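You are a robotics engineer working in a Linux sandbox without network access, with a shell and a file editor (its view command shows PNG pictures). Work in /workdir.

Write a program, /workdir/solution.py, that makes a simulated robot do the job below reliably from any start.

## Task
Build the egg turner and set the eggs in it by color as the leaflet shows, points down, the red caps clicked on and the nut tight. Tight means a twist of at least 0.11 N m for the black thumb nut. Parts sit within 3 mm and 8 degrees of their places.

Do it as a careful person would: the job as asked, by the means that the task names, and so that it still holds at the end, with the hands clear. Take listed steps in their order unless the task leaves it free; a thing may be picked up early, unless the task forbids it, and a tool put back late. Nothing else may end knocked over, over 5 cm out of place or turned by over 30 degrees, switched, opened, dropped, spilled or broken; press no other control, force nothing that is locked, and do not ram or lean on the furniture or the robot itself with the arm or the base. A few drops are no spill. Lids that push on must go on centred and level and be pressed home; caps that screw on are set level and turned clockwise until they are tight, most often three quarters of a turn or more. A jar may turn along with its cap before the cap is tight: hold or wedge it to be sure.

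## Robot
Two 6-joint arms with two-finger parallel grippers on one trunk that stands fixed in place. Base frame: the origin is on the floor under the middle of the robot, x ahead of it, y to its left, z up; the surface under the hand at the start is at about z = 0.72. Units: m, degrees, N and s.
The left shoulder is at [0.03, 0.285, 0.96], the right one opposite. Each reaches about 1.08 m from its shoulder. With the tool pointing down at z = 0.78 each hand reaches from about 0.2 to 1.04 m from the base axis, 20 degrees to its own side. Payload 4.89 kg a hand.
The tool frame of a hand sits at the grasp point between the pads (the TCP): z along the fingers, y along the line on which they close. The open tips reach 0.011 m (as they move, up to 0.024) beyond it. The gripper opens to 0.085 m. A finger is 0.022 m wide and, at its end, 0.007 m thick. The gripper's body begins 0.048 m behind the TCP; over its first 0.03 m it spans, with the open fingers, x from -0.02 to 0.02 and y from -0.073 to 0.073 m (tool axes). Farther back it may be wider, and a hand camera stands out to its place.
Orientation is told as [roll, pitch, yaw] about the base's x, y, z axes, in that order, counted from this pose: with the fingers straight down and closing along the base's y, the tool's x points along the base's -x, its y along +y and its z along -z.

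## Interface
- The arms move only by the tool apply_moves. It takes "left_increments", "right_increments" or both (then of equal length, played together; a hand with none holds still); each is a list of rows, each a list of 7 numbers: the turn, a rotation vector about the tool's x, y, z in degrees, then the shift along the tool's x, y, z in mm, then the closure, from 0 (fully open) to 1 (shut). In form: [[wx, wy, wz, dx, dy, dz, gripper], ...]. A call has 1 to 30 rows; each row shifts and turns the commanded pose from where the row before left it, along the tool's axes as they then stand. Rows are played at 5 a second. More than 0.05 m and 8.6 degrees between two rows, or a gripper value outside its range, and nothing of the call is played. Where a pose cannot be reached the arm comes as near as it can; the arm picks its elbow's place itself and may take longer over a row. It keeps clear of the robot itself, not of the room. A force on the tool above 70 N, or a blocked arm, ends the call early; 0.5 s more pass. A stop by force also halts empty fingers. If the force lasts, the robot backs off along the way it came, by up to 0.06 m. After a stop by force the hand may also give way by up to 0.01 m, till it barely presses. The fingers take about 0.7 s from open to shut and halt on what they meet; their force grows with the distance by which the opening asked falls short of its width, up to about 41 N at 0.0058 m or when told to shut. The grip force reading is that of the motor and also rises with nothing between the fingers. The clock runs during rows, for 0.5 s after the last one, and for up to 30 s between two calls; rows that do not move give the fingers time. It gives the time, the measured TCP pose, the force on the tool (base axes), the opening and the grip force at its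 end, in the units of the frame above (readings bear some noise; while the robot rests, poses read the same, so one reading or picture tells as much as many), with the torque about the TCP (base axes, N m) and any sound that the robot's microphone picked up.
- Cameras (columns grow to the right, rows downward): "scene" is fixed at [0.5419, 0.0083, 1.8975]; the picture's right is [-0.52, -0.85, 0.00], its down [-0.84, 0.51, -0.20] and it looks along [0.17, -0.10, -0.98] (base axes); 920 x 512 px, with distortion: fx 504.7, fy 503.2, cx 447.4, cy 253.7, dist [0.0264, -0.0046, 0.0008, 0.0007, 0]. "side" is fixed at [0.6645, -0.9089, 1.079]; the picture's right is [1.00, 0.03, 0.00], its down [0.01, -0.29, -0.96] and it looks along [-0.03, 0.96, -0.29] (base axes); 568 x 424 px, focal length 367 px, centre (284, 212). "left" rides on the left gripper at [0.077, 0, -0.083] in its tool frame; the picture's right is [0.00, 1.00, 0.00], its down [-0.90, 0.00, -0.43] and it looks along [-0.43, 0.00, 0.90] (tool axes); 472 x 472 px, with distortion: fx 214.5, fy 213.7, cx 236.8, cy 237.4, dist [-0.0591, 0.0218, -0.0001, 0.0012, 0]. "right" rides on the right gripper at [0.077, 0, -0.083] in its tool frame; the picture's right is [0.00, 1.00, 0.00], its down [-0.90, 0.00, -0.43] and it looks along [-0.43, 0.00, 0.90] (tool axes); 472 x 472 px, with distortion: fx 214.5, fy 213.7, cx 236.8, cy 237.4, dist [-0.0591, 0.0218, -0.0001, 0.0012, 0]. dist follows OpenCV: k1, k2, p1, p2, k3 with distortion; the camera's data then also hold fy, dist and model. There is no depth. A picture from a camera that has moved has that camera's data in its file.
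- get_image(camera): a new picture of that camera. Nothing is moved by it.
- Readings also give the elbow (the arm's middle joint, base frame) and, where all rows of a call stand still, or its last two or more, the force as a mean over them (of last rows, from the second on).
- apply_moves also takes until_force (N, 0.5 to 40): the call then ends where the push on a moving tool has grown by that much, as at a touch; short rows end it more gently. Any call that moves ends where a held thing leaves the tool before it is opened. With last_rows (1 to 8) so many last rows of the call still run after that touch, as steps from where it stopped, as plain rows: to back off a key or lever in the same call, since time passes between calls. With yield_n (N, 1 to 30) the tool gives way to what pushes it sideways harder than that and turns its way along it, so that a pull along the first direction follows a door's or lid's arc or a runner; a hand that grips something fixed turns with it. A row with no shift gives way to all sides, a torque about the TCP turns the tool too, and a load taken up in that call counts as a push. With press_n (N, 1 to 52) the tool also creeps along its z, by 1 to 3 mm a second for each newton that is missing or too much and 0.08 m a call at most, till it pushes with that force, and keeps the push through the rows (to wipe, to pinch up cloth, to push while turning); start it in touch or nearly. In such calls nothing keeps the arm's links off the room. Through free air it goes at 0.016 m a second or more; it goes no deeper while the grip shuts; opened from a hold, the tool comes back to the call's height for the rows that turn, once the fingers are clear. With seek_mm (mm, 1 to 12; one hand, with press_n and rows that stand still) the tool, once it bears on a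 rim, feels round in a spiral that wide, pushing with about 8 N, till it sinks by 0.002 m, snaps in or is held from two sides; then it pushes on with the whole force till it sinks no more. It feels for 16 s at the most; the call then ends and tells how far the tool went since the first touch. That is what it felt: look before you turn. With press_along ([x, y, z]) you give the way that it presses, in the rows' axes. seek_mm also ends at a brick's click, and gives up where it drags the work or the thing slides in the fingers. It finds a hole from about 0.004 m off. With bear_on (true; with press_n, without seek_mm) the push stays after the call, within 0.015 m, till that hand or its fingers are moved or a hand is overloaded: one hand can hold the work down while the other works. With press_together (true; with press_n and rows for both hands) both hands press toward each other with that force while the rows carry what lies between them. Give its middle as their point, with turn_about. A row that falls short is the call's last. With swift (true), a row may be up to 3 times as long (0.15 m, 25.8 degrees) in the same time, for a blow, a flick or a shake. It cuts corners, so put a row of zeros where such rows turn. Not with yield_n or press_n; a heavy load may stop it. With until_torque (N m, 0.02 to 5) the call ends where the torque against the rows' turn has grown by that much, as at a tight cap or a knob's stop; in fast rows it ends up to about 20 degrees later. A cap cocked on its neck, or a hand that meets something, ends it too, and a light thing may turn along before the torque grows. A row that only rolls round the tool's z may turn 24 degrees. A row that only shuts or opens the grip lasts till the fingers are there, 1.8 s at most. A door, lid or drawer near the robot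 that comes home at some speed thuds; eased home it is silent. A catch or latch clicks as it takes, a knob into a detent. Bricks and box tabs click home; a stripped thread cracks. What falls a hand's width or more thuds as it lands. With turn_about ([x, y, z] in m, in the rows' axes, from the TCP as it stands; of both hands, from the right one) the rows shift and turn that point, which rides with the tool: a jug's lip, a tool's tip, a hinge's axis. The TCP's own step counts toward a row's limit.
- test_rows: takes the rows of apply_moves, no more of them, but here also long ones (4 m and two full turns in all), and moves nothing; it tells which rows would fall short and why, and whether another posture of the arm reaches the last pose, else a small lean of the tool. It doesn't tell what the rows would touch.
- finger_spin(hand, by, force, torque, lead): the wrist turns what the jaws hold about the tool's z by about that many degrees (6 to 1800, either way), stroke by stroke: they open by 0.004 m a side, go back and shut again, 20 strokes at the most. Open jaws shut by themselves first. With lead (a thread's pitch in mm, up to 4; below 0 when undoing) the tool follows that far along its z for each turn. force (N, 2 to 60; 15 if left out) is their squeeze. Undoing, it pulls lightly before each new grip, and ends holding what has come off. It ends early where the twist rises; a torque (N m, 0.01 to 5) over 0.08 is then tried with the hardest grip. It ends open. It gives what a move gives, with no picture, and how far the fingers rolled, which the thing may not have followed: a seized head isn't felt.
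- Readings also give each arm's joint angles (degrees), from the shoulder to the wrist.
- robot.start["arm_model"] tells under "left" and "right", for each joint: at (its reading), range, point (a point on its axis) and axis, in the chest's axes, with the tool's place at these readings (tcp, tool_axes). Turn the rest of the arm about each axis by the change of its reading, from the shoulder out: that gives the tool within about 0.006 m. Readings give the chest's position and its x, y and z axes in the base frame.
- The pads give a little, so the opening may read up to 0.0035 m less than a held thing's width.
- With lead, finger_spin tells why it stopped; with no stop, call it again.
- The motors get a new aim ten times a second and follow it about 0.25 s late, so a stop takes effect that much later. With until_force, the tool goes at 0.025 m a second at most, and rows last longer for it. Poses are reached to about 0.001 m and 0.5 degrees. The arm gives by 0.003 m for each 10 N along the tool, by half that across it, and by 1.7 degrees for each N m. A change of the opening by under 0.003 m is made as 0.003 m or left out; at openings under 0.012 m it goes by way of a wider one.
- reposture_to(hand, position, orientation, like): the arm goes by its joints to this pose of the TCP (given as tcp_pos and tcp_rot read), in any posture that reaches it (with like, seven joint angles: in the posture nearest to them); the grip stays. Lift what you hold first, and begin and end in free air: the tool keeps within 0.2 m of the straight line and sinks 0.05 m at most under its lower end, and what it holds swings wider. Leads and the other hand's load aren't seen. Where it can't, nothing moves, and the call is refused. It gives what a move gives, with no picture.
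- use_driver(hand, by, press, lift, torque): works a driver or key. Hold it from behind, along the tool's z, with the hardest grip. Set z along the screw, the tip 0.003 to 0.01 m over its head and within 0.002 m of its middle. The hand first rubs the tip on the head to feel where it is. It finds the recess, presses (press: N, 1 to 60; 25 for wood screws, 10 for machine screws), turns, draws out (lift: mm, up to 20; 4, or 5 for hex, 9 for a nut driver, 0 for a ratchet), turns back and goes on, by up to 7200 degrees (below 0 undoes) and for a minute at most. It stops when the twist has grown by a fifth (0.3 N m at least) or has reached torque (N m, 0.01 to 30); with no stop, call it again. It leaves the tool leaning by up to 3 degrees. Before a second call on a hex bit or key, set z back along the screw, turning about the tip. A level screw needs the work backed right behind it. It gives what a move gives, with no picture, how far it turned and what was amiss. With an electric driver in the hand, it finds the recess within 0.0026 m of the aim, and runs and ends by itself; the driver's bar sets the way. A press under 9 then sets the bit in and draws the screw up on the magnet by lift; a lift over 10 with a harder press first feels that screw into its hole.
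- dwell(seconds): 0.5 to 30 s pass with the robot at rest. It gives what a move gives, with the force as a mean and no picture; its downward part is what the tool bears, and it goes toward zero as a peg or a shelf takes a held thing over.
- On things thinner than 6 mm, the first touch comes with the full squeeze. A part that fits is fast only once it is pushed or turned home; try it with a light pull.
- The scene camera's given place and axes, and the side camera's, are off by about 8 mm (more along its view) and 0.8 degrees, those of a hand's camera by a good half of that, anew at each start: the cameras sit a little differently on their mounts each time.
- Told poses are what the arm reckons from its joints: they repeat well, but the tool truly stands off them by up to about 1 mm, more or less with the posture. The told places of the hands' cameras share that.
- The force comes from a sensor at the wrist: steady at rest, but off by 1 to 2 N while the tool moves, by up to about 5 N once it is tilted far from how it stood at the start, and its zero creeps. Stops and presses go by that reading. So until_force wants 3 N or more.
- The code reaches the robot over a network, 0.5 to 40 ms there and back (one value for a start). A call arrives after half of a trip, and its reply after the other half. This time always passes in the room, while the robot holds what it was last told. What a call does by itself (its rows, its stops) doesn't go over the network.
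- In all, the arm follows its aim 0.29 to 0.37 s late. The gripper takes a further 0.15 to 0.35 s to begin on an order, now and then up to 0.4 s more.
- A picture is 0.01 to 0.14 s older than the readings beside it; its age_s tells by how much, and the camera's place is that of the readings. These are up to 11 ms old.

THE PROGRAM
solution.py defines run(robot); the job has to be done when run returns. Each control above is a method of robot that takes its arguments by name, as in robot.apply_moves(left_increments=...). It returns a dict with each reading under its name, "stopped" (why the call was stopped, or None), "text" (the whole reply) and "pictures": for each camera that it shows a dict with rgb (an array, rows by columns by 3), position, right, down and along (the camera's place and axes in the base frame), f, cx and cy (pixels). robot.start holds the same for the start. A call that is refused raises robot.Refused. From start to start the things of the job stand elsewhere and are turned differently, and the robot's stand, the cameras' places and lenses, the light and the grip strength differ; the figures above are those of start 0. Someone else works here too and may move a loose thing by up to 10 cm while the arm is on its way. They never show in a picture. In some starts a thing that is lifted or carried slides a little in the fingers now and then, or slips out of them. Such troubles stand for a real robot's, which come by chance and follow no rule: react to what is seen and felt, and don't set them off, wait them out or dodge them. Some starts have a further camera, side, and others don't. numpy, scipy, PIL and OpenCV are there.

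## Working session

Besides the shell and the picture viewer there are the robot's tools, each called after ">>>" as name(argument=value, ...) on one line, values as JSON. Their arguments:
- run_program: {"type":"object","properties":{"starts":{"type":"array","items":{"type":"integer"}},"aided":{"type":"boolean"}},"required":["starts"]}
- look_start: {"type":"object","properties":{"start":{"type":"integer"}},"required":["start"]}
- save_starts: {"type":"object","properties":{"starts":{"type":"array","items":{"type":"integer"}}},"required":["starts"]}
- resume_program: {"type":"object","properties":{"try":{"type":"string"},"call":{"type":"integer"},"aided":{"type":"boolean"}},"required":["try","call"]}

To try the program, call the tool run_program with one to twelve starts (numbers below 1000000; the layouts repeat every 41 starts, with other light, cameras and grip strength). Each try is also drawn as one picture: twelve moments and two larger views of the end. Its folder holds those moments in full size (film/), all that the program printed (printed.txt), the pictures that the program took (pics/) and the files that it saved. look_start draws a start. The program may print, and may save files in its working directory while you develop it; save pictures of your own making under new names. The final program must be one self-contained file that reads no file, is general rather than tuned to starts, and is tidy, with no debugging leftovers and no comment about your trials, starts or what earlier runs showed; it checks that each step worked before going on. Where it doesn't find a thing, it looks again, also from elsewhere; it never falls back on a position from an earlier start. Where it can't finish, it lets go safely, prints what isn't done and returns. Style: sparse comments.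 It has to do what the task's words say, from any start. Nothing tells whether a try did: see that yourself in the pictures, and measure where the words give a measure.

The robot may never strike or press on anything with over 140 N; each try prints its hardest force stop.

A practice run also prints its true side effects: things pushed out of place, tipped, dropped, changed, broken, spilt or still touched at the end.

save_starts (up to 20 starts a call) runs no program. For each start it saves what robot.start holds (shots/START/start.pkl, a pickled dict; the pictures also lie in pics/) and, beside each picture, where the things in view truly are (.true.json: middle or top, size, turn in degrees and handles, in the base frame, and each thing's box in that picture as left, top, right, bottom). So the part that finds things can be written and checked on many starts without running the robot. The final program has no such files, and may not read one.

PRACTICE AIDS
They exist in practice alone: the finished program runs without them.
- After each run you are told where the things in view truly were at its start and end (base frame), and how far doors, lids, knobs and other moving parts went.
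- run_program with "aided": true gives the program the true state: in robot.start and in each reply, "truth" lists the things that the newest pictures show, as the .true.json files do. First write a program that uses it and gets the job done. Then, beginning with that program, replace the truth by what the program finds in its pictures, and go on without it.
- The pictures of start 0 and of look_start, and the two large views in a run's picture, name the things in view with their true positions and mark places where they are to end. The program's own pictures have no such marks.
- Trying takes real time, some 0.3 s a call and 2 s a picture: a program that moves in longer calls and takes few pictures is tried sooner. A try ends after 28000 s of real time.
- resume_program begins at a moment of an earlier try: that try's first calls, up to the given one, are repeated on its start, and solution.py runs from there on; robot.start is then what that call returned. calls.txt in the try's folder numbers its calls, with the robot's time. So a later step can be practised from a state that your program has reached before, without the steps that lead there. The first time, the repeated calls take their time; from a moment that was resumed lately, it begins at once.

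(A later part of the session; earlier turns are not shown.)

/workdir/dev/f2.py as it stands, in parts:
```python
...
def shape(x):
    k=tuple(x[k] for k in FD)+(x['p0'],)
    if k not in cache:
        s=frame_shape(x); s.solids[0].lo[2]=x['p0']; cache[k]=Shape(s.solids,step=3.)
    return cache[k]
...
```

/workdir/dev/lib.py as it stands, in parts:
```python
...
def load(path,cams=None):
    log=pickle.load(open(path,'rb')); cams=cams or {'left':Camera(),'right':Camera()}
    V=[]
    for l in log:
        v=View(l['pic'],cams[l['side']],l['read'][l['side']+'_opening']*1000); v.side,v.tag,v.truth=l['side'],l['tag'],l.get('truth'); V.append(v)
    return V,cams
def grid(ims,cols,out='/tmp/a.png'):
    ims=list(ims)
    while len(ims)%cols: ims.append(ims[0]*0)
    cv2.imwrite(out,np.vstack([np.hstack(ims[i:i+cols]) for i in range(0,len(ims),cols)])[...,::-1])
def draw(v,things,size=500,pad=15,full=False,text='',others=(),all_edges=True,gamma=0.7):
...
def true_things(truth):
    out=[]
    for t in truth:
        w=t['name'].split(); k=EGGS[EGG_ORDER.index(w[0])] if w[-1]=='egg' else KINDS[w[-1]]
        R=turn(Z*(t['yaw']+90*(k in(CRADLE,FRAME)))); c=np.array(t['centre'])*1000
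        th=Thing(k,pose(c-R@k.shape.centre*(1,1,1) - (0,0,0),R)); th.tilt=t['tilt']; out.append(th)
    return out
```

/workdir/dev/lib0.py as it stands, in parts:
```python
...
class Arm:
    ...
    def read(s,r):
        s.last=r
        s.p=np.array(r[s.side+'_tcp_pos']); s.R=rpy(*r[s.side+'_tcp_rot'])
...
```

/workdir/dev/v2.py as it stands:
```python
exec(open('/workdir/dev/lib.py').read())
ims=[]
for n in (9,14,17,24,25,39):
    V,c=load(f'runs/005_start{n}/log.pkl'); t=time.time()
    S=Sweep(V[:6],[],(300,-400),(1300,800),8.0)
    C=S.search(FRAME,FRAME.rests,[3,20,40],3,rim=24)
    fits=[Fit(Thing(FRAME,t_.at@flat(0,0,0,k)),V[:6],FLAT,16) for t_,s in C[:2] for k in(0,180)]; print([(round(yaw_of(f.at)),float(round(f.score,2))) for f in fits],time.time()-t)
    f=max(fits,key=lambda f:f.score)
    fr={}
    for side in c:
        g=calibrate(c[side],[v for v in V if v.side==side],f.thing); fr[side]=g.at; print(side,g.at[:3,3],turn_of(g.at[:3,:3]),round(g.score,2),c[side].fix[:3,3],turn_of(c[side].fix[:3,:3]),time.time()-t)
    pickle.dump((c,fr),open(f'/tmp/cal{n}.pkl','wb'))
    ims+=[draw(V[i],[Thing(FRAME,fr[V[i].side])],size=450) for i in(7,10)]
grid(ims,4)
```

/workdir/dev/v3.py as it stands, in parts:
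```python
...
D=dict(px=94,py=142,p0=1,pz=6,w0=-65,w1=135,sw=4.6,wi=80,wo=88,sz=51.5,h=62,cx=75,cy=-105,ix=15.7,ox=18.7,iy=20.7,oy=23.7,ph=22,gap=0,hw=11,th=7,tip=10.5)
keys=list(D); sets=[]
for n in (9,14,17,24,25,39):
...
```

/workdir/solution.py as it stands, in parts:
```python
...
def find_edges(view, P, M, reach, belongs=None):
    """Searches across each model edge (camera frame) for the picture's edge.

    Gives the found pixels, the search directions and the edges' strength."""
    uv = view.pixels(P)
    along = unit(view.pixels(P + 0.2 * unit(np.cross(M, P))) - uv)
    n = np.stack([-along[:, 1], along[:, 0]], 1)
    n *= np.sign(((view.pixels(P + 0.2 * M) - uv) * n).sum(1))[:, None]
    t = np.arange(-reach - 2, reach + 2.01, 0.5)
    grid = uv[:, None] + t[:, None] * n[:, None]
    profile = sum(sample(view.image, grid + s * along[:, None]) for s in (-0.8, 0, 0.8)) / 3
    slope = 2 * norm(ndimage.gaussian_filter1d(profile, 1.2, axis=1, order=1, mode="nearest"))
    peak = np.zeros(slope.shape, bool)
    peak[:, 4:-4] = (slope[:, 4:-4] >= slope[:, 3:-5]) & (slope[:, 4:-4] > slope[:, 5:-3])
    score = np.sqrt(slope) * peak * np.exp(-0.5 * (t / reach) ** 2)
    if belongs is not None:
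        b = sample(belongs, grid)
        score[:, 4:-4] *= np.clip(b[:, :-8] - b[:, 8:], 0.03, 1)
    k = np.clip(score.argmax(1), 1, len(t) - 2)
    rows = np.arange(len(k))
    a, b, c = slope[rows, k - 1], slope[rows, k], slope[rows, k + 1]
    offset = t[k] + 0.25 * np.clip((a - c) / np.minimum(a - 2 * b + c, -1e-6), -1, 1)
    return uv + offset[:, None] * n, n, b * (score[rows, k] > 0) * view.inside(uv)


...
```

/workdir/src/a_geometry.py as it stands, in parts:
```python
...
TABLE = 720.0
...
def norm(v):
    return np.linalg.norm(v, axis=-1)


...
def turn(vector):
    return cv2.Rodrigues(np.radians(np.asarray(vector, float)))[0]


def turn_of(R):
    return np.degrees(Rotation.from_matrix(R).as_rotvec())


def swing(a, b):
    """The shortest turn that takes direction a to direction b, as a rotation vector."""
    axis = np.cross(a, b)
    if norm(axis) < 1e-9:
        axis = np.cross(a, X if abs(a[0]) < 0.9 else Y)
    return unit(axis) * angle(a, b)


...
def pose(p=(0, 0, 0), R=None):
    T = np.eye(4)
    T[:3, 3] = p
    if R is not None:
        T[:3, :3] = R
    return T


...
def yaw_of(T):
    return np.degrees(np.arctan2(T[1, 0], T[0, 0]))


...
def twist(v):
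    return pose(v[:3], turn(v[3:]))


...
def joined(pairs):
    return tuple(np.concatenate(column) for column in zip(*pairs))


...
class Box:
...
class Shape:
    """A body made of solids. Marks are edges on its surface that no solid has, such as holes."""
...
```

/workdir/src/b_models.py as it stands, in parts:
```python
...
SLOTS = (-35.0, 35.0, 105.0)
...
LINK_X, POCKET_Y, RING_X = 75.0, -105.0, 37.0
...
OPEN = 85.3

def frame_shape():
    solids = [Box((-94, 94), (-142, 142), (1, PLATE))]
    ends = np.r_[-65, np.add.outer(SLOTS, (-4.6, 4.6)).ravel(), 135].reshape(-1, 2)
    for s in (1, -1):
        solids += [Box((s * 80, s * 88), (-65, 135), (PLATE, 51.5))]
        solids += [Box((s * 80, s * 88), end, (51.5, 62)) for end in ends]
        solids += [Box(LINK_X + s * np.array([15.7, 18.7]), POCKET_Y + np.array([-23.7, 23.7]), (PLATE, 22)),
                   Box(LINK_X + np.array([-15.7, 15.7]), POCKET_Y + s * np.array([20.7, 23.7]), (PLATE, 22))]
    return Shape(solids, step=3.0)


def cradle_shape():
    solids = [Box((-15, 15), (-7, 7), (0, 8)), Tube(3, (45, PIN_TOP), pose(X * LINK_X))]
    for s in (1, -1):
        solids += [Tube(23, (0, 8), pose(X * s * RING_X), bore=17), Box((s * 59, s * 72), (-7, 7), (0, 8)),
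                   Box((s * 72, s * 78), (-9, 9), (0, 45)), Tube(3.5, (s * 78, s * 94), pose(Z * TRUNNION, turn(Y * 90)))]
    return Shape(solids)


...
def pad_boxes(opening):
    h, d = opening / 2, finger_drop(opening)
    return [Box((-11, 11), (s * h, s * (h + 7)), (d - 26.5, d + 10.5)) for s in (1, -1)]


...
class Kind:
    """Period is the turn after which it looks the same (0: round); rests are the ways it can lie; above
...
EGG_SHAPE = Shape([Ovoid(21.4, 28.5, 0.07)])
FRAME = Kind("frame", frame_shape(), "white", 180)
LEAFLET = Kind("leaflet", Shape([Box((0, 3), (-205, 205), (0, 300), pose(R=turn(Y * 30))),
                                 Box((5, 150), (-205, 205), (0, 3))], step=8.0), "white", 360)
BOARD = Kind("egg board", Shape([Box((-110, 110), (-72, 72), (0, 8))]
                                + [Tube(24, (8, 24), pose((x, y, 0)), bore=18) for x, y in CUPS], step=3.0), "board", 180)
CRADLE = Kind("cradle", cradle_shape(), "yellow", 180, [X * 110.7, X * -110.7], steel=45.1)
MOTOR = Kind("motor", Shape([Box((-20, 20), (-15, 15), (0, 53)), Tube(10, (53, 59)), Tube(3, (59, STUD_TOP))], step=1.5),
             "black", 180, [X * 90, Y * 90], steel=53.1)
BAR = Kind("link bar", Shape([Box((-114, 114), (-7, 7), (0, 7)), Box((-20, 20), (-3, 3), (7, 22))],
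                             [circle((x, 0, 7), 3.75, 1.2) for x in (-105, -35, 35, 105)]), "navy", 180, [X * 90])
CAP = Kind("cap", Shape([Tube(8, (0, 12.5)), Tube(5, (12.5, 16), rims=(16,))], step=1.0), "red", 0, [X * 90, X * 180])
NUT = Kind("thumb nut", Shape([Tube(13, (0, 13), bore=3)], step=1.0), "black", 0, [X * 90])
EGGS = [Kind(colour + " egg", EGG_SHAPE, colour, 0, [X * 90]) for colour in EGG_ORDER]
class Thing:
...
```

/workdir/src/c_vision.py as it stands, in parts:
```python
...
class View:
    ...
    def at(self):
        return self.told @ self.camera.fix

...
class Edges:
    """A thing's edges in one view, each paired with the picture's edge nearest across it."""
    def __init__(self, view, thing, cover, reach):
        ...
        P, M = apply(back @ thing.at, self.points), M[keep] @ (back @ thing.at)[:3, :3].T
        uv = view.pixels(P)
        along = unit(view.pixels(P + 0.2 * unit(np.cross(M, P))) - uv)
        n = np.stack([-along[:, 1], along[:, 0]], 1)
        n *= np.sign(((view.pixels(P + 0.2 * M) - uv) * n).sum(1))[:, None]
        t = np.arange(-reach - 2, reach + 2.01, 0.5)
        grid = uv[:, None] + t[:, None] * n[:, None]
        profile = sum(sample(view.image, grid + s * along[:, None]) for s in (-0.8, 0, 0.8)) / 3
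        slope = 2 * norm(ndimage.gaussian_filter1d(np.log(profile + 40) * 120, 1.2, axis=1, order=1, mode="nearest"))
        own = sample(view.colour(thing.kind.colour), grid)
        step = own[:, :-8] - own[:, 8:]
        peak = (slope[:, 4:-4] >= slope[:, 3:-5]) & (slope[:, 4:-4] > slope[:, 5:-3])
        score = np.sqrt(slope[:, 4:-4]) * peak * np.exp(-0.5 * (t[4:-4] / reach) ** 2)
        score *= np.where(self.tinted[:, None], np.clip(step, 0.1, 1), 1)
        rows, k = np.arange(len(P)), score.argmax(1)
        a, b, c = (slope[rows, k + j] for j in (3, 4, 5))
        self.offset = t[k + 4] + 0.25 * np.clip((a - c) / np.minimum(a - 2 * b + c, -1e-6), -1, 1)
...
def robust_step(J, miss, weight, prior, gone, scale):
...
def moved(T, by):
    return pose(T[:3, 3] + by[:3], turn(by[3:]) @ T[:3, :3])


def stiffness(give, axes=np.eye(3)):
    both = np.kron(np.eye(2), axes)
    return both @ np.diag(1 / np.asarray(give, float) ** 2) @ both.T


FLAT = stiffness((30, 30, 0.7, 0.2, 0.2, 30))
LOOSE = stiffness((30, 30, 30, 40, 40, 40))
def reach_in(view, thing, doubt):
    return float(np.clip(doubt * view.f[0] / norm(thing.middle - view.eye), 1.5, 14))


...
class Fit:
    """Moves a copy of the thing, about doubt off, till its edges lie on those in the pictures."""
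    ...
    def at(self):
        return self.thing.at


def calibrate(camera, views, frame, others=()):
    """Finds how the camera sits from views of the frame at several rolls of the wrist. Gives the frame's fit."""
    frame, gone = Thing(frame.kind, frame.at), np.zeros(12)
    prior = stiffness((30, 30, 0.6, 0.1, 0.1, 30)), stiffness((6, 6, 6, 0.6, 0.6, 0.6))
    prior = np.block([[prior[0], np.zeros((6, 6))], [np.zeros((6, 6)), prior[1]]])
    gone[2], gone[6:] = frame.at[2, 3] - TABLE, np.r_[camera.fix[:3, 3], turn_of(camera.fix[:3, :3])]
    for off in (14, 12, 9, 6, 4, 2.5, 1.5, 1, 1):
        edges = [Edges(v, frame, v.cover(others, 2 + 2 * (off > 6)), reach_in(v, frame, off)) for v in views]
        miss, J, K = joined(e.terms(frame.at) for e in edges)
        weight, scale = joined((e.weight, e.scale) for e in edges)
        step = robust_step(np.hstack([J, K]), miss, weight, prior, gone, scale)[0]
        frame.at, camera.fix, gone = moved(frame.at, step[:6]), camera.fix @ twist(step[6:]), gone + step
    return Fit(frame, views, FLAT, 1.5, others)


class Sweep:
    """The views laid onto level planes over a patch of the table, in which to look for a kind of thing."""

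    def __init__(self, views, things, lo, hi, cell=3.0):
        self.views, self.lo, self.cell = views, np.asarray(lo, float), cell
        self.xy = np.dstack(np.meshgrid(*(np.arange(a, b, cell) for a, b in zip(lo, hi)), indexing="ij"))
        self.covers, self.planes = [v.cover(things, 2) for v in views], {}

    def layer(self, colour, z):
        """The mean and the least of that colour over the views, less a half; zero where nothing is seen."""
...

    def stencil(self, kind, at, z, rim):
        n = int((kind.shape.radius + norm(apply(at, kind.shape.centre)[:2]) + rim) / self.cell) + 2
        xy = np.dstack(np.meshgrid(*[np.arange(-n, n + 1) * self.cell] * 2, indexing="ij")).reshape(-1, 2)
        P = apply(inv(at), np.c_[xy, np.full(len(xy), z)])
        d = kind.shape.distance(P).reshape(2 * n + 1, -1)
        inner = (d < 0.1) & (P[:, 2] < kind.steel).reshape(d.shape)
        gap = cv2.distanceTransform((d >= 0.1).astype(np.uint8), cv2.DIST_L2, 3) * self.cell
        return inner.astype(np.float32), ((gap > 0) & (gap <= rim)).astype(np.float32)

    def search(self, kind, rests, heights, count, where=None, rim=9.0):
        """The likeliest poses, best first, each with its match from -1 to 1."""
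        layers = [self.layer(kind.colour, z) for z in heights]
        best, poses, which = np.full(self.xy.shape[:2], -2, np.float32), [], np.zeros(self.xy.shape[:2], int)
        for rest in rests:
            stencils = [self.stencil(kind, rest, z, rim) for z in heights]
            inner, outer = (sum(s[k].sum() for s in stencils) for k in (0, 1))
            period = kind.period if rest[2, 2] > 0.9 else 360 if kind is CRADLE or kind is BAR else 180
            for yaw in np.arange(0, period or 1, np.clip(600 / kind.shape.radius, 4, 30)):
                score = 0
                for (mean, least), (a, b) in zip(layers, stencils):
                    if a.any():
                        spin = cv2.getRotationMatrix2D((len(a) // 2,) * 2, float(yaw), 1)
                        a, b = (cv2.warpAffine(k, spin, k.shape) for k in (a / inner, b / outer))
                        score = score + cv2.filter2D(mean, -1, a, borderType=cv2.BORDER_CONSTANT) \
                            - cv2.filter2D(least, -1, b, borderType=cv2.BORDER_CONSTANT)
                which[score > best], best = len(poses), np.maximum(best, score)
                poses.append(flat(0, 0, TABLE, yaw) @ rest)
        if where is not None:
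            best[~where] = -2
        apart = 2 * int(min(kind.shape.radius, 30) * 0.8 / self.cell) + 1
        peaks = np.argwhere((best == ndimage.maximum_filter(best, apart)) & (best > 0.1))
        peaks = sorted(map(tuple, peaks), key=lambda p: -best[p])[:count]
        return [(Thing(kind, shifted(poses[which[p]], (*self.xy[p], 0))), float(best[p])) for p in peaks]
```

View /tmp/a.png

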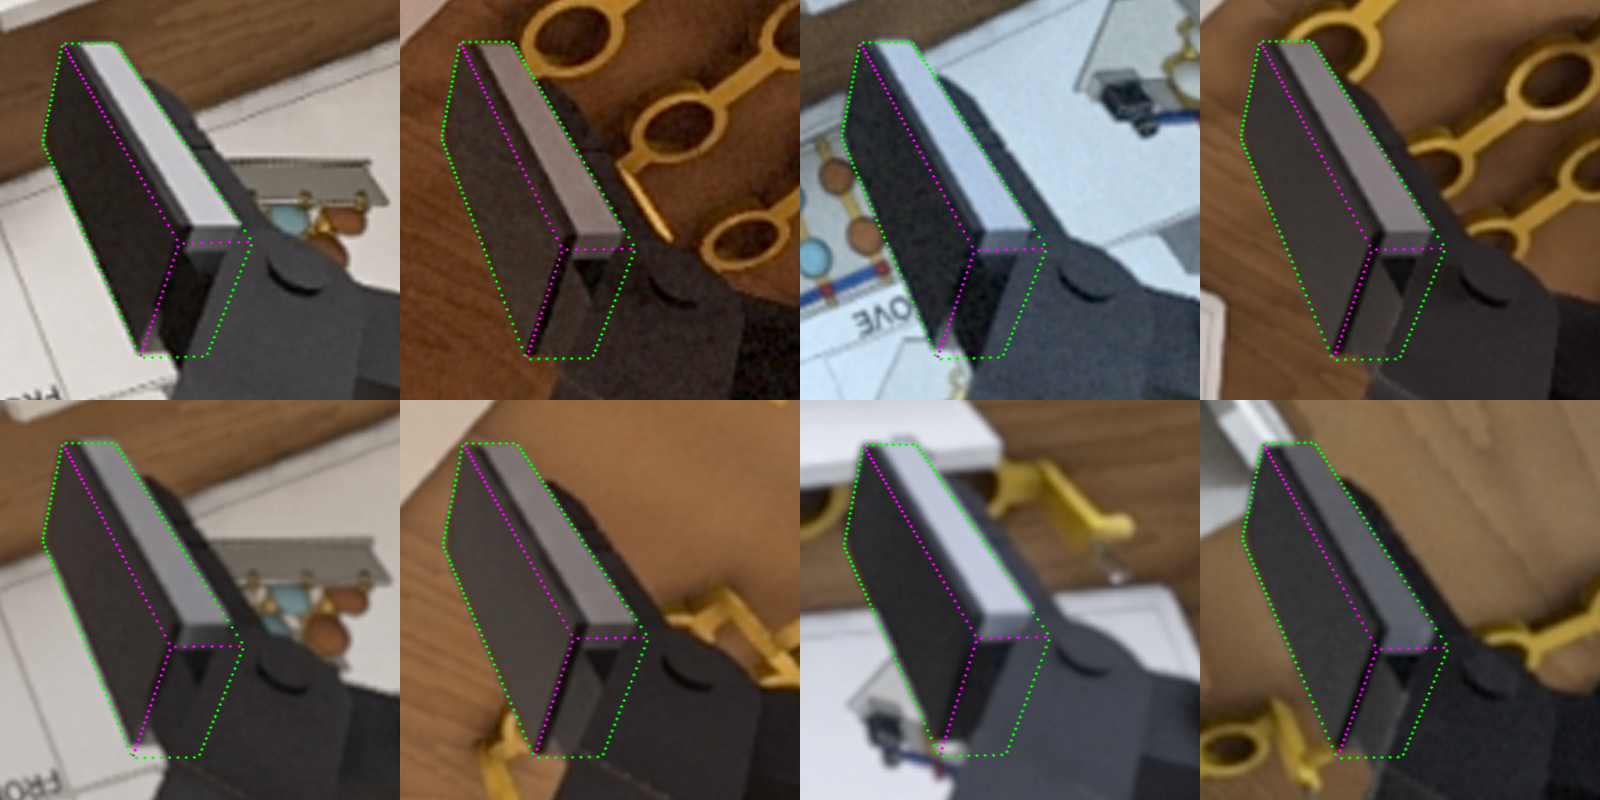

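```bash
cd /workdir; sed -i 's/np.log(profile + 40) \* 120, 1.2/TONE(profile), 1.2/' src/c_vision.py; for t in "p" "(p/110)**1.6*110/1.6" "(p/110)**2.2*110/2.2"; do (sed "s|^keys=list(D)|TONE=lambda p:$t\nkeys=list(D)|; s/^ims=\[\]/sys.exit()/" dev/v3.py > /tmp/v3.py; echo "== $t"; python3 /tmp/v3.py | tail -n 13 | cut -c1-400 | awk 'NR>12 || NR%4==1'); done
```

```text
== p
9 left [789.83  99.81 719.91] [-1.25  0.32 -0.56] [-0.15 -0.19  0.33] frame 0.18 pads 0.19
17 left [840.21  50.43 720.29] [ 0.62 -1.47 -0.99] [-0.59 -0.5  -0.17] frame 0.22 pads 0.41
25 left [789.79  -0.19 720.16] [-2.71 -3.74 -7.89] [-0.58 -0.13 -0.32] frame 0.15 pads 0.30
{'px': 94.55, 'py': 141.72, 'p0': 2.85, 'pz': 6.56, 'w0': -65.4, 'w1': 135.27, 'sw': 4.7, 'wi': 79.53, 'wo': 88.21, 'sz': 51.04, 'h': 61.97, 'cx': 75.18, 'cy': -105.13, 'ix': 15.6, 'ox': 19.03, 'iy': 20.59, 'oy': 24.17, 'ph': 22.1, 'gap': -0.36, 'hw': 9.7, 'th': 8.2, 'tip': 11.07}
== (p/110)**1.6*110/1.6
9 left [789.81  99.86 719.92] [-1.23  0.23 -0.47] [-0.17 -0.19  0.34] frame 0.17 pads 0.16
17 left [840.21  50.45 720.32] [ 0.61 -1.57 -0.99] [-0.63 -0.49 -0.16] frame 0.20 pads 0.43
25 left [789.75  -0.15 720.18] [-2.69 -3.82 -7.75] [-0.61 -0.13 -0.31] frame 0.15 pads 0.31
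{'px': 94.29, 'py': 141.37, 'p0': 3.08, 'pz': 6.7, 'w0': -65.24, 'w1': 135.03, 'sw': 4.83, 'wi': 79.6, 'wo': 88.07, 'sz': 50.95, 'h': 61.83, 'cx': 75.1, 'cy': -105.02, 'ix': 15.88, 'ox': 18.74, 'iy': 20.72, 'oy': 23.99, 'ph': 22.35, 'gap': -0.44, 'hw': 9.71, 'th': 8.19, 'tip': 11.12}
== (p/110)**2.2*110/2.2
9 left [789.8   99.9  719.94] [-1.21  0.17 -0.39] [-0.19 -0.19  0.34] frame 0.17 pads 0.15
17 left [840.22  50.46 720.31] [ 0.61 -1.65 -0.95] [-0.65 -0.49 -0.15] frame 0.20 pads 0.46
25 left [789.73  -0.12 720.19] [-2.66 -3.89 -7.64] [-0.63 -0.14 -0.3 ] frame 0.15 pads 0.32
{'px': 94.1, 'py': 141.1, 'p0': 3.29, 'pz': 6.82, 'w0': -65.12, 'w1': 134.86, 'sw': 4.93, 'wi': 79.67, 'wo': 87.97, 'sz': 50.78, 'h': 61.71, 'cx': 75.04, 'cy': -104.94, 'ix': 16.07, 'ox': 18.53, 'iy': 20.83, 'oy': 23.86, 'ph': 22.53, 'gap': -0.51, 'hw': 9.73, 'th': 8.19, 'tip': 11.16}
```

```bash
cd /workdir; python3 - <<'EOF'
s=open('src/b_models.py').read()
i,j=s.index('def frame_shape'),s.index('def cradle_shape')
s=s[:i]+'''def frame_shape():
    solids = [Box((-94.4, 94.4), (-141.8, 141.8), (2.5, 6.4))]
    ends = np.r_[-65.2, np.add.outer(SLOTS, (-4.7, 4.7)).ravel(), 135.2].reshape(-1, 2)
    for s in (1, -1):
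        solids += [Box((s * 79.6, s * 88.1), (-65.2, 135.2), (6.4, 51))]
        solids += [Box((s * 79.6, s * 88.1), end, (51, 62)) for end in ends]
        solids += [Box(LINK_X + s * np.array([15.6, 19]), POCKET_Y + np.array([-24, 24]), (6.4, 22)),
                   Box(LINK_X + np.array([-15.6, 15.6]), POCKET_Y + s * np.array([20.6, 24]), (6.4, 22))]
    return Shape(solids, step=3.0)


'''+s[j:]
s=s.replace("[Box((-11, 11), (s * h, s * (h + 7)), (d - 26.5, d + 10.5)) for s in (1, -1)]","[Box((-9.7, 9.7), (s * (h - 0.35), s * (h + 7.85)), (d - 26.5, d + 11.05)) for s in (1, -1)]")
s=s.replace('FRAME = Kind(','PADS = Kind("pads", Shape(pad_boxes(OPEN), step=1.0), "black", 180)\nFRAME = Kind(')
s=s.replace("Box((0, 3), (-205, 205), (0, 300), pose(R=turn(Y * 30)))","Box((0, 9), (-205, 205), (0, 300), pose(R=turn(Y * 30)))")
open('src/b_models.py','w').write(s)
s=open('src/c_vision.py').read()
s=s.replace('''TONE(profile), 1.2, axis=1, order=1, mode="nearest"))
''','''profile, 1.2, axis=1, order=1, mode="nearest"))
        slope *= 120 / (profile.mean((1, 2))[:, None] + 40)
''')
i,j=s.index('def calibrate'),s.index('class Sweep')
s=s[:i]+'''def calibrate(camera, views, frame, others=()):
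    """Finds how the camera sits, from the frame and the open pads in views at several rolls. Gives the frame's fit."""
    frame, gone = Thing(frame.kind, frame.at), np.zeros(12)
    prior = np.diag(1 / np.array([30, 30, 0.3, 0.01, 0.01, 30, 6, 6, 6, 0.6, 0.6, 0.6]) ** 2)
    gone[2:5] = frame.at[2, 3] - TABLE, *swing(Z, frame.at[:3, 2])[:2]
    gone[6:] = *camera.fix[:3, 3], *turn_of(camera.fix[:3, :3])
    for off in (14, 12, 9, 6, 4, 2.5, 1.5, 1, 1):
        terms = []
        for view in views:
            cover = view.cover(others, 2 + 2 * (off > 6))
            edges = Edges(view, frame, cover, reach_in(view, frame, off))
            terms.append((*edges.terms(frame.at), edges.weight, edges.scale))
            if off < 3:
                pads = Edges(view, Thing(PADS, view.tool), np.full_like(cover, 1e4), 1.5 * off)
                miss, J, K = pads.terms(view.tool)
                terms.append((miss, 0 * J, K, 0.4 * pads.weight * pads.outer * (pads.points[:, 2] > -8), pads.scale))
        miss, J, K, weight, scale = joined(terms)
        step = robust_step(np.hstack([J, K]), miss, weight, prior, gone, scale)[0]
        frame.at, camera.fix, gone = moved(frame.at, step[:6]), camera.fix @ twist(step[6:]), gone + step
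    return Fit(frame, views, FLAT, 1.5, others)


'''+s[j:]
s=s.replace("FLAT = stiffness((30, 30, 0.7, 0.2, 0.2, 30))","FLAT = stiffness((30, 30, 0.3, 0.02, 0.02, 30))")
open('src/c_vision.py','w').write(s)
EOF
python3 dev/v2.py > /tmp/o.txt; cat > dev/v4.py <<'EOF'
exec(open('/workdir/dev/lib.py').read())
ims=[]
for n in (9,14,17,24,25,39):
    c,fr=pickle.load(open(f'/tmp/cal{n}.pkl','rb')); V,_=load(f'runs/005_start{n}/log.pkl',c); t0=time.time()
    F=Thing(FRAME,fr['left']); things=[F]; W=V[:7]+[V[9]]
    S=Sweep(W,things,(600,-400),(1300,800),8.0)
    C=S.search(LEAFLET,LEAFLET.rests,[2,60],2,rim=24); fits=[Fit(t,W,FLAT,25,things) for t,s in C]; print(n,[(t.at[:2,3],round(yaw_of(t.at)),round(s,2),f.at[:3,3],round(yaw_of(f.at)),float(round(f.score,2))) for (t,s),f in zip(C,fits)],time.time()-t0)
    f=max(fits,key=lambda f:f.score); ims+=[draw(V[i],[f.thing],size=450,full=True,others=things) for i in(4,5)]
grid(ims,4)
EOF
python3 dev/v4.py
```

```text
9 [(array([1000.,  120.]), 0, 0.37, array([1014.59,  115.25,  720.17]), 2, 0.71), (array([1296.,  160.]), -172, 0.31, array([1295.79,  160.94,  720.  ]), -172, 0.13)] 1.2406749725341797
14 [(array([1080.,  456.]), -84, 0.38, array([1095.96,  462.09,  720.01]), -83, 0.21), (array([1168.,   -8.]), 116, 0.37, array([1174.52,   -5.62,  720.  ]), 114, 0.07)] 1.2779936790466309
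17 [(array([1040.,   56.]), 0, 0.33, array([1056.9 ,   56.76,  720.19]), 3, 0.7), (array([1200.,   64.]), 180, 0.31, array([1206.47,   63.45,  720.  ]), -177, 0.59)] 1.2089805603027344
24 [(array([1120.,  296.]), 152, 0.38, array([1118.01,  281.61,  720.  ]), 150, 0.05), (array([1072.,  184.]), 108, 0.37, array([1076.08,  182.19,  719.97]), 105, 0.09)] 1.1496388912200928
25 [(array([1008.,  -72.]), 0, 0.32, array([1020.62,  -76.  ,  720.16]), 3, 0.73), (array([1160.,  -72.]), 180, 0.27, array([1169.78,  -69.76,  720.  ]), -177, 0.59)] 1.137840986251831
39 [(array([1048.,   88.]), 96, 0.47, array([1048.71,   78.77,  720.03]), 89, 0.2), (array([1088.,  152.]), 148, 0.43, array([1099.06,  159.69,  720.02]), 146, 0.05)] 1.1468079090118408
```

View /tmp/a.png

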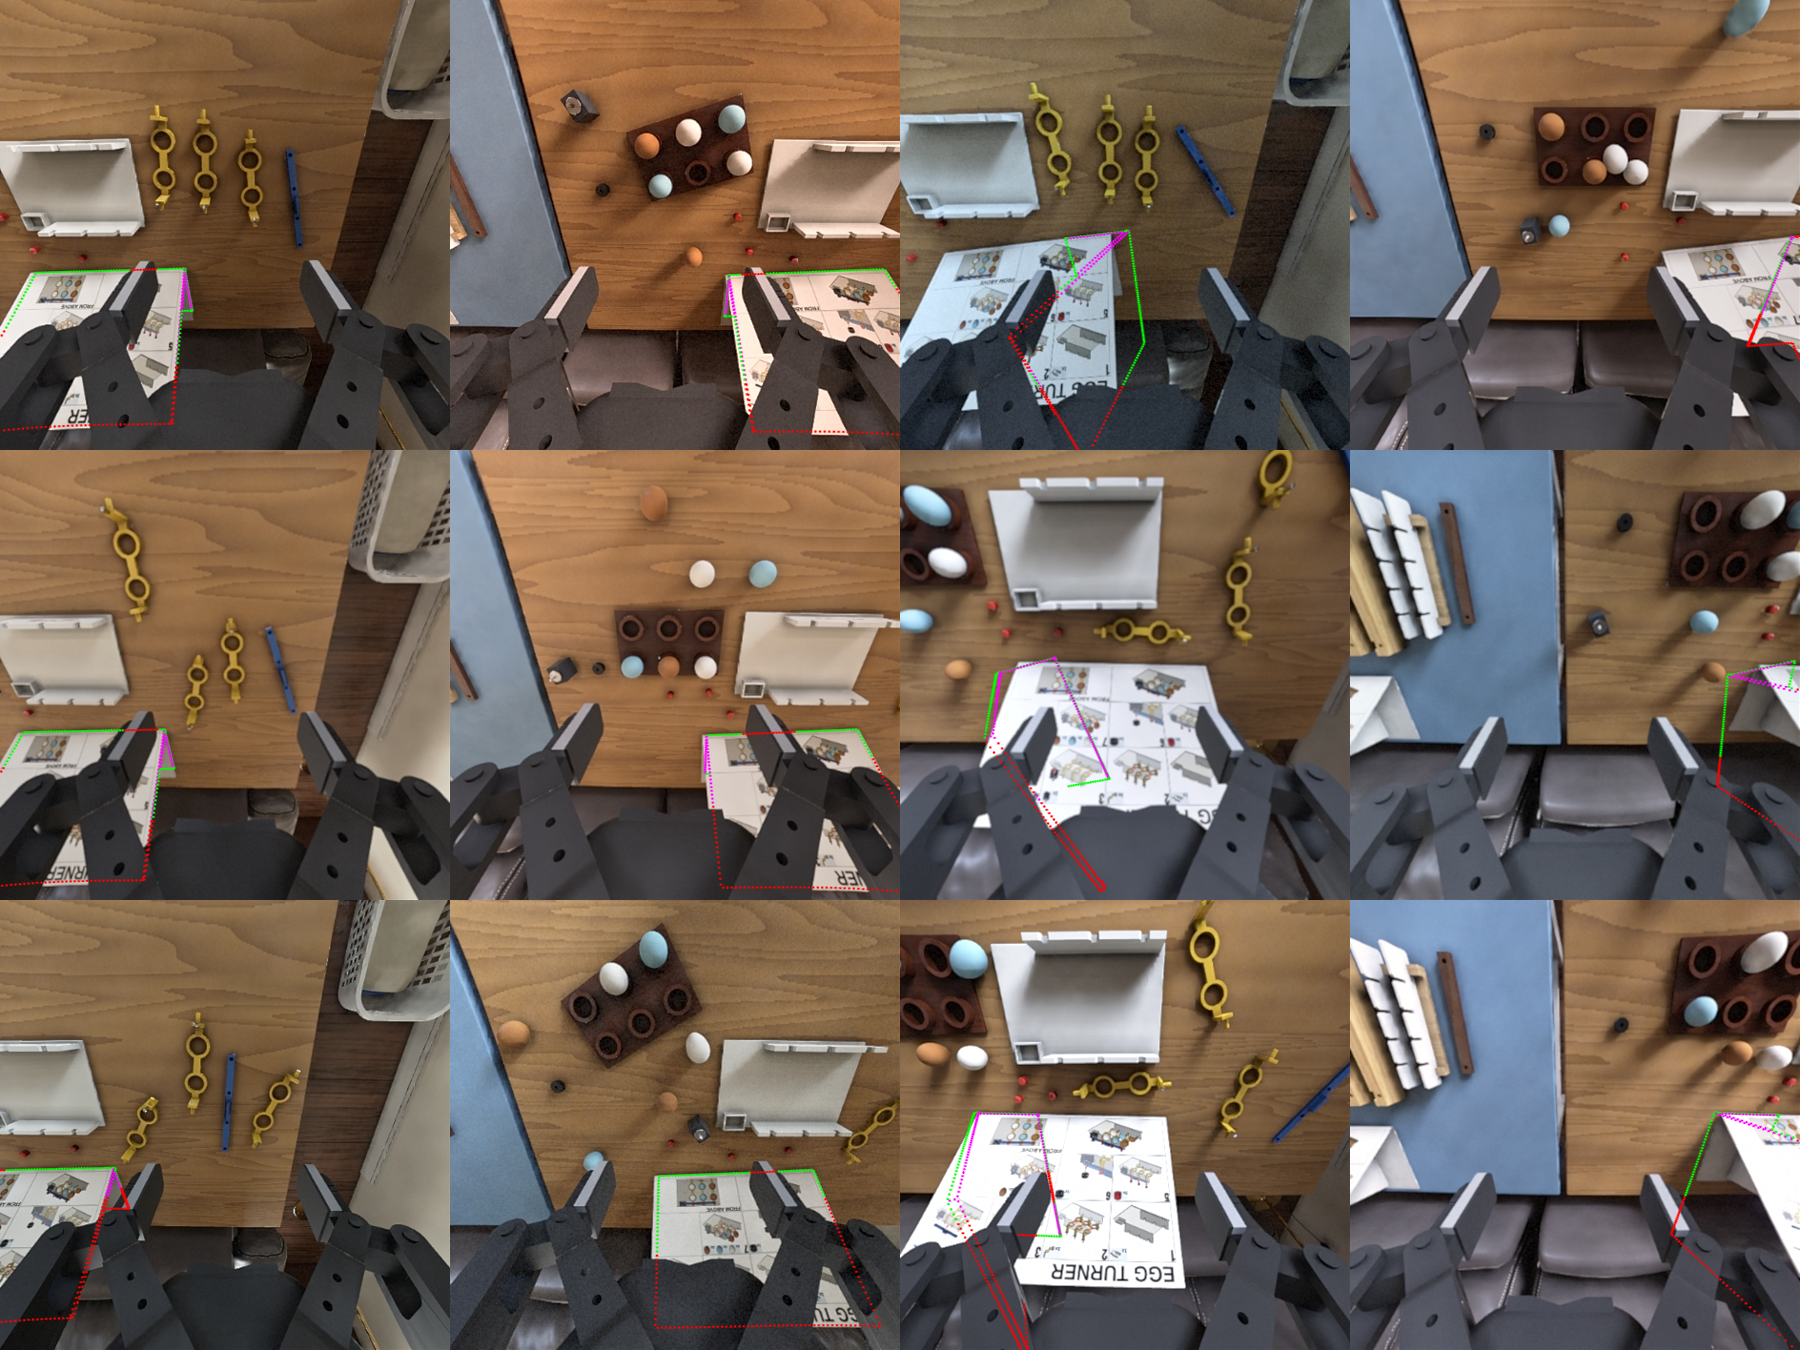

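```bash
cd /workdir; python3 - <<'EOF'
s=open('src/b_models.py').read()
s=s.replace("Box((5, 150), (-205, 205), (0, 3))","Box((5, 180), (-205, 205), (0, 3))")
open('src/b_models.py','w').write(s)
s=open('src/c_vision.py').read()
s=s.replace('''            for yaw in np.arange(0, period or 1, np.clip(600 / kind.shape.radius, 4, 30)):
''','''            span = (-40, 41) if kind is LEAFLET else (0, period or 1)
            for yaw in np.arange(*span, np.clip(600 / kind.shape.radius, 4, 30)):
''')
s=s.replace('''    def stencil(self''','''    def table(self, near):
        """Corners of the wood that is seen in one piece around that point."""
        wood = ndimage.binary_opening(self.layer("table", 0)[0] > 0.1, iterations=int(12 / self.cell) + 1)
        labels, count = ndimage.label(wood)
        around = np.bincount(labels[norm(self.xy - near[:2]) < 300], minlength=count + 1)
        around[0] = 0
        points = self.xy[np.isin(labels, np.flatnonzero(around * self.cell ** 2 > 3000))]
        return cv2.convexHull(points.astype(np.float32))[:, 0] if len(points) else np.zeros((0, 2), np.float32)

    def within(self, corners):
        mask = np.zeros(self.xy.shape[:2], np.uint8)
        cv2.fillConvexPoly(mask, np.round((corners - self.lo)[:, ::-1] / self.cell).astype(np.int32), 1)
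        return mask > 0

    def stencil(self''')
open('src/c_vision.py','w').write(s)
EOF
cat > dev/v4.py <<'EOF'
exec(open('/workdir/dev/lib.py').read())
ims=[]
for n in (9,14,17,24,25,39):
    c,fr=pickle.load(open(f'/tmp/cal{n}.pkl','rb')); V,_=load(f'runs/005_start{n}/log.pkl',c); t0=time.time()
    F=Thing(FRAME,fr['left']); things=[F]; W=V[:7]+[V[9]]
    S=Sweep(W,things,(250,-700),(1300,1000),8.0); hull=S.table(F.at[:3,3])
    C=S.search(LEAFLET,LEAFLET.rests,[2,60],3,S.within(hull),rim=24); fits=[Fit(t,W,FLAT,25,things) for t,s in C]; print(n,[(f.at[:2,3].round(),round(yaw_of(f.at)),float(round(f.score,2))) for (t,s),f in zip(C,fits)],round(time.time()-t0,1))
    things.append(max(fits,key=lambda f:f.score).thing)
    S=Sweep(W,things,hull.min(0)-20,hull.max(0)+20,3.0); where=S.within(hull); T=true_things(V[2].truth)
    for kind,hs,cnt in [(BOARD,[6,20],1),(CRADLE,[6,40],3),(BAR,[6],1),(MOTOR,[20,40],1),(CAP,[10],3),(NUT,[10],1)]+[(k,[20,40],2) for k in EGGS]:
        C=S.search(kind,kind.rests[:1],hs,cnt+2,where); out=[]
        for t,s in C:
            egg=kind in EGGS
            f=Fit(t,W,LOOSE if egg else FLAT,10 if egg else 6,things); d=min([norm((x.middle-f.thing.middle)[:2+egg]) for x in T if x.kind is kind] or [-1])
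            out.append(f'{s:.2f}/{f.score:.2f}/{f.sharp:.2f}/{f.seen:.1f}:{d:.0f}')
            if kind is BOARD and len(things)==2: things.append(f.thing)
        print('  ',kind.name,' '.join(out),round(time.time()-t0,1))
EOF
python3 dev/v4.py
```

```text
9 [(array([1015.,  115.]), 2, 0.72), (array([1017.,   64.]), 2, 0.59), (array([1142.,  122.]), 1, 0.09)] 1.4
   egg board 0.39/0.61/0.71/5.5:0 0.24/0.01/0.51/1.7:350 0.24/0.02/0.36/2.2:291 3.7
   cradle 0.67/0.42/0.78/5.4:0 0.59/0.40/0.76/4.5:0 0.48/0.34/0.74/3.5:1 0.42/0.16/0.49/5.7:74 0.41/0.16/0.44/4.4:67 5.9
   link bar 0.71/0.80/0.83/2.4:1 0.28/0.00/0.79/1.2:468 0.21/0.00/0.41/0.4:599 6.8
   motor 0.69/0.65/0.77/3.0:1 0.47/0.09/0.31/4.5:440 0.43/0.12/0.23/3.2:574 7.4
   cap 0.86/0.78/0.78/6.4:1 0.84/0.73/0.73/6.0:1 0.79/0.81/0.82/5.0:1 0.36/0.00/0.66/0.1:257 0.33/0.00/0.45/1.5:319 7.8
   thumb nut 0.61/0.70/0.86/3.3:1 0.50/0.19/0.47/3.0:149 0.49/0.24/0.57/3.0:154 8.0
   white egg 0.67/0.89/0.90/5.6:1 0.66/0.90/0.91/3.8:0 0.43/0.32/0.44/1.5:857 0.39/0.30/0.46/3.0:191 8.4
   blue egg 0.76/0.89/0.89/3.9:1 0.76/0.92/0.92/4.5:1 0.28/0.09/0.52/1.6:416 0.25/0.43/0.84/3.6:74 8.9
   brown egg 0.70/0.94/0.94/2.9:0 0.43/0.69/0.74/3.0:2 0.32/0.14/0.45/4.8:161 0.28/0.07/0.40/5.8:151 9.3
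14 [(array([930., 138.]), 7, 0.56), (array([923., 192.]), 7, 0.68), (array([948.,  30.]), 36, 0.08)] 1.0
   egg board 0.38/0.61/0.71/5.7:0 0.28/0.01/0.44/2.0:336 0.27/0.03/0.41/2.3:273 2.8
   cradle 0.65/0.53/0.78/5.4:1 0.53/0.47/0.78/3.3:0 0.51/0.47/0.75/3.2:1 0.41/0.18/0.45/5.7:74 0.34/0.09/0.41/3.8:52 4.5
   link bar 0.73/0.82/0.84/3.1:1 0.31/0.00/0.82/1.2:485 0.21/0.00/0.27/0.3:347 5.4
   motor 0.70/0.72/0.77/4.0:1 0.45/0.08/0.45/3.2:331 0.44/0.08/0.33/4.2:433 6.0
   cap 0.91/0.66/0.72/5.5:0 0.88/0.76/0.76/5.8:1 0.88/0.78/0.78/4.4:0 0.32/0.00/0.62/1.0:312 0.32/0.00/0.47/0.8:211 6.4
   thumb nut 0.75/0.20/0.39/4.4:233 0.73/0.84/0.89/3.0:1 0.69/0.26/0.39/4.4:194 6.6
   white egg 0.64/0.77/0.88/6.3:1 0.61/0.79/0.92/5.2:1 0.45/0.03/0.46/2.0:837 0.43/0.30/0.46/1.2:870 7.0
   blue egg 0.75/0.91/0.92/4.6:0 0.70/0.95/0.95/4.5:2 0.34/0.17/0.33/1.3:510 0.28/0.06/0.57/1.2:365 7.4
   brown egg 0.64/0.88/0.95/3.1:1 0.55/0.76/0.84/4.7:1 0.30/0.17/0.47/4.9:286 0.29/0.03/0.47/2.0:424 7.8
17 [(array([1057.,   57.]), 3, 0.71), (array([1129.,   45.]), -23, 0.12), (array([1108.,   -9.]), -23, 0.06)] 1.1
   egg board 0.35/0.55/0.68/5.8:-1 0.25/0.00/0.22/2.0:-1 0.25/0.00/0.31/1.5:-1 2.9
   cradle 0.57/0.42/0.74/5.0:0 0.44/0.46/0.71/3.2:0 0.42/0.43/0.75/3.1:1 0.34/0.15/0.37/2.7:65 0.34/0.16/0.34/3.6:68 5.0
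   link bar 0.66/0.81/0.85/1.9:0 0.30/0.00/0.77/1.1:492 0.22/0.00/0.64/0.2:630 5.9
   motor 0.61/0.70/0.76/2.1:1 0.45/0.06/0.32/2.0:1151 0.38/0.10/0.32/2.8:429 6.5
   cap 0.88/0.82/0.82/6.0:1 0.87/0.65/0.66/4.2:2 0.76/0.80/0.81/3.9:2 0.39/0.26/0.40/0.1:103 0.32/0.00/0.56/1.2:227 6.9
   thumb nut 0.44/0.55/0.67/4.1:2 0.44/0.03/0.44/2.0:1080 0.43/0.17/0.45/2.2:85 7.1
   white egg 0.67/0.95/0.95/5.4:1 0.63/0.94/0.94/5.1:1 0.43/0.19/0.39/1.3:131 0.42/0.13/0.41/2.0:841 7.5
   blue egg 0.83/0.95/0.95/6.6:1 0.69/0.93/0.93/3.6:1 0.28/0.01/0.39/2.0:360 0.22/0.04/0.40/3.3:119 7.9
   brown egg 0.67/0.83/0.83/3.1:1 0.55/0.78/0.82/4.4:1 0.29/0.00/0.39/2.0:428 0.27/0.10/0.39/3.8:75 8.4
24 [(array([852., 276.]), 22, 0.06), (array([892., 362.]), 42, 0.06), (array([765., 397.]), -7, 0.04)] 1.1
   egg board 0.43/0.55/0.60/6.5:-1 0.26/0.03/0.23/3.1:-1 0.25/0.02/0.38/3.8:-1 3.4
   cradle 0.53/0.43/0.59/2.8:1 0.50/0.37/0.61/4.1:0 0.40/0.55/0.75/2.3:0 0.36/0.13/0.36/3.3:74 0.32/0.16/0.35/3.7:74 5.8
   link bar 0.76/0.62/0.63/1.6:1 0.28/0.00/0.53/0.8:431 0.20/0.00/0.09/0.4:106 6.9
   motor 0.60/0.66/0.68/4.1:1 0.39/0.06/0.28/3.7:520 0.39/0.03/0.33/2.7:571 7.7
   cap 0.92/0.72/0.72/8.0:2 0.89/0.68/0.68/6.0:2 0.77/0.74/0.75/5.4:1 0.34/0.00/0.48/1.0:211 0.31/0.00/0.57/0.7:298 8.4
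   thumb nut 0.68/0.74/0.80/4.0:1 0.51/0.14/0.35/4.0:194 0.48/0.33/0.44/1.6:130 8.6
   white egg 0.71/0.89/0.89/6.0:1 0.68/0.91/0.91/4.5:1 0.46/0.00/0.20/3.1:399 0.45/0.17/0.24/5.2:134 9.3
   blue egg 0.74/0.90/0.90/6.3:1 0.67/0.92/0.92/5.9:1 0.25/0.04/0.56/1.6:374 0.22/0.01/0.41/2.6:229 9.9
   brown egg 0.56/0.65/0.66/2.7:1 0.55/0.67/0.71/3.4:1 0.28/0.16/0.36/6.3:161 0.26/0.11/0.28/3.7:183 10.6
25 [(array([1021.,  -76.]), 3, 0.73), (array([1140.,  -96.]), 1, 0.15), (array([1041., -243.]), 36, 0.07)] 1.4
   egg board 0.37/0.79/0.83/3.8:2 0.27/0.02/0.43/2.3:343 0.26/0.00/0.46/1.5:405 3.4
   cradle 0.58/0.44/0.65/6.1:0 0.52/0.43/0.67/4.0:0 0.44/0.47/0.68/2.3:0 0.40/0.14/0.43/6.2:68 0.40/0.15/0.42/5.1:88 5.4
   link bar 0.69/0.70/0.72/3.2:1 0.26/0.00/0.69/0.9:419 0.23/0.00/0.58/0.2:644 6.1
   motor 0.69/0.76/0.81/6.1:1 0.41/0.11/0.45/3.4:86 0.34/0.14/0.60/1.9:318 6.7
   cap 0.86/0.74/0.74/4.6:1 0.84/0.82/0.82/6.0:2 0.82/0.51/0.68/6.4:1 0.31/0.00/0.43/1.5:301 0.30/0.40/0.51/0.3:258 7.1
   thumb nut 0.74/0.87/0.93/3.0:1 0.55/0.37/0.53/6.2:313 0.54/0.54/0.60/1.1:171 7.4
   white egg 0.72/0.98/0.98/3.0:1 0.59/0.55/0.58/7.0:5 0.42/0.23/0.33/3.2:77 0.42/0.32/0.38/2.8:437 7.8
   blue egg 0.75/0.98/0.98/3.0:2 0.60/0.91/0.91/2.6:1 0.37/0.26/0.34/1.9:344 0.27/0.01/0.50/0.9:504 8.2
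   brown egg 0.65/0.74/0.74/6.0:1 0.50/0.57/0.67/3.0:4 0.33/0.18/0.47/5.4:95 0.26/0.15/0.40/4.7:201 8.6
39 [(array([997., 337.]), 2, 0.07), (array([910., 280.]), 43, 0.08), (array([886., 134.]), 39, 0.05)] 1.1
   egg board 0.46/0.62/0.67/6.4:-1 0.26/0.04/0.39/4.0:-1 0.24/0.04/0.43/3.8:-1 3.0
   cradle 0.61/0.53/0.73/4.5:0 0.49/0.59/0.80/3.2:1 0.47/0.50/0.70/4.1:1 0.41/0.16/0.42/4.5:73 0.34/0.15/0.38/4.0:76 5.2
   link bar 0.72/0.93/0.95/2.1:1 0.30/0.00/0.49/0.8:530 0.21/0.00/0.37/0.6:455 6.3
   motor 0.79/0.48/0.64/2.5:1 0.57/0.01/0.39/3.5:650 0.55/0.01/0.28/3.4:654 7.0
   cap 0.88/0.73/0.73/6.6:1 0.88/0.78/0.78/6.6:0 0.84/0.71/0.71/6.9:1 0.37/0.00/0.70/0.8:326 0.36/0.23/0.26/0.2:217 7.6
   thumb nut 0.70/0.85/0.90/4.1:1 0.59/0.20/0.37/3.0:259 0.49/0.14/0.19/2.6:327 7.8
   white egg 0.80/0.87/0.91/7.7:0 0.73/0.95/0.95/4.3:0 0.53/0.04/0.19/4.4:301 0.48/0.16/0.21/5.6:179 8.4
   blue egg 0.68/0.94/0.94/4.1:1 0.62/0.70/0.74/6.6:2 0.27/0.00/0.51/1.5:345 0.23/0.00/0.42/3.3:204 9.0
   brown egg 0.58/0.80/0.83/3.0:0 0.56/0.57/0.68/7.5:0 0.28/0.10/0.32/3.0:248 0.27/0.15/0.44/6.1:158 9.5
```

```bash
cd /workdir; cat > dev/v5.py <<'EOF'
exec(open('/workdir/dev/lib.py').read())
for n in (9,14,17,24,25,39):
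    c,fr=pickle.load(open(f'/tmp/cal{n}.pkl','rb')); V,_=load(f'runs/005_start{n}/log.pkl',c); t0=time.time()
    F=Thing(FRAME,fr['left']); things=[F]; W=V[:7]+[V[9]]
    S=Sweep(W,things,(250,-700),(1300,1000),6.0); hull=S.table(F.at[:3,3])
    C=S.search(LEAFLET,LEAFLET.rests,[6],3,S.within(hull),rim=18); fits=[Fit(t,W,FLAT,25,things) for t,s in C]; print(n,[(t.at[:2,3],round(yaw_of(t.at)),round(s,2),f.at[:2,3].round(),round(yaw_of(f.at)),float(round(f.score,2))) for (t,s),f in zip(C,fits)][:2],round(time.time()-t0,1),hull.min(0),hull.max(0))
EOF
python3 dev/v5.py
```

```text
9 [(array([1006.,  104.]), 4, 0.38, array([1015.,  115.]), 2, 0.72), (array([1072.,  182.]), -20, 0.31, array([1081.,  179.]), -21, 0.08)] 1.4 [ 442. -496.] [1234.  698.]
14 [(array([916., 182.]), 8, 0.45, array([924., 181.]), 7, 0.66), (array([1024.,  146.]), 12, 0.38, array([1029.,  140.]), 12, 0.06)] 1.3 [ 382. -496.] [1186.  698.]
17 [(array([1048.,   44.]), 4, 0.41, array([1057.,   57.]), 3, 0.71), (array([1168.,  -58.]), 4, 0.25, array([1184.,  -48.]), 2, 0.09)] 1.3 [ 484. -550.] [1294.  668.]
24 [(array([1084.,  284.]), -36, 0.5, array([1086.,  288.]), -38, 0.01), (array([850., 398.]), 0, 0.4, array([855., 396.]), -2, 0.76)] 1.2 [ 292. -250.] [1090.  944.]
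25 [(array([1012.,  -82.]), 4, 0.4, array([1021.,  -76.]), 3, 0.73), (array([1108.,  -28.]), 8, 0.27, array([1110.,  -33.]), 11, 0.07)] 1.3 [ 436. -598.] [1264.  638.]
39 [(array([1072.,  194.]), -36, 0.52, array([1063.,  196.]), -34, 0.02), (array([838., 296.]), 0, 0.45, array([849., 313.]), -1, 0.7)] 1.3 [ 286. -250.] [1090.  944.]
```

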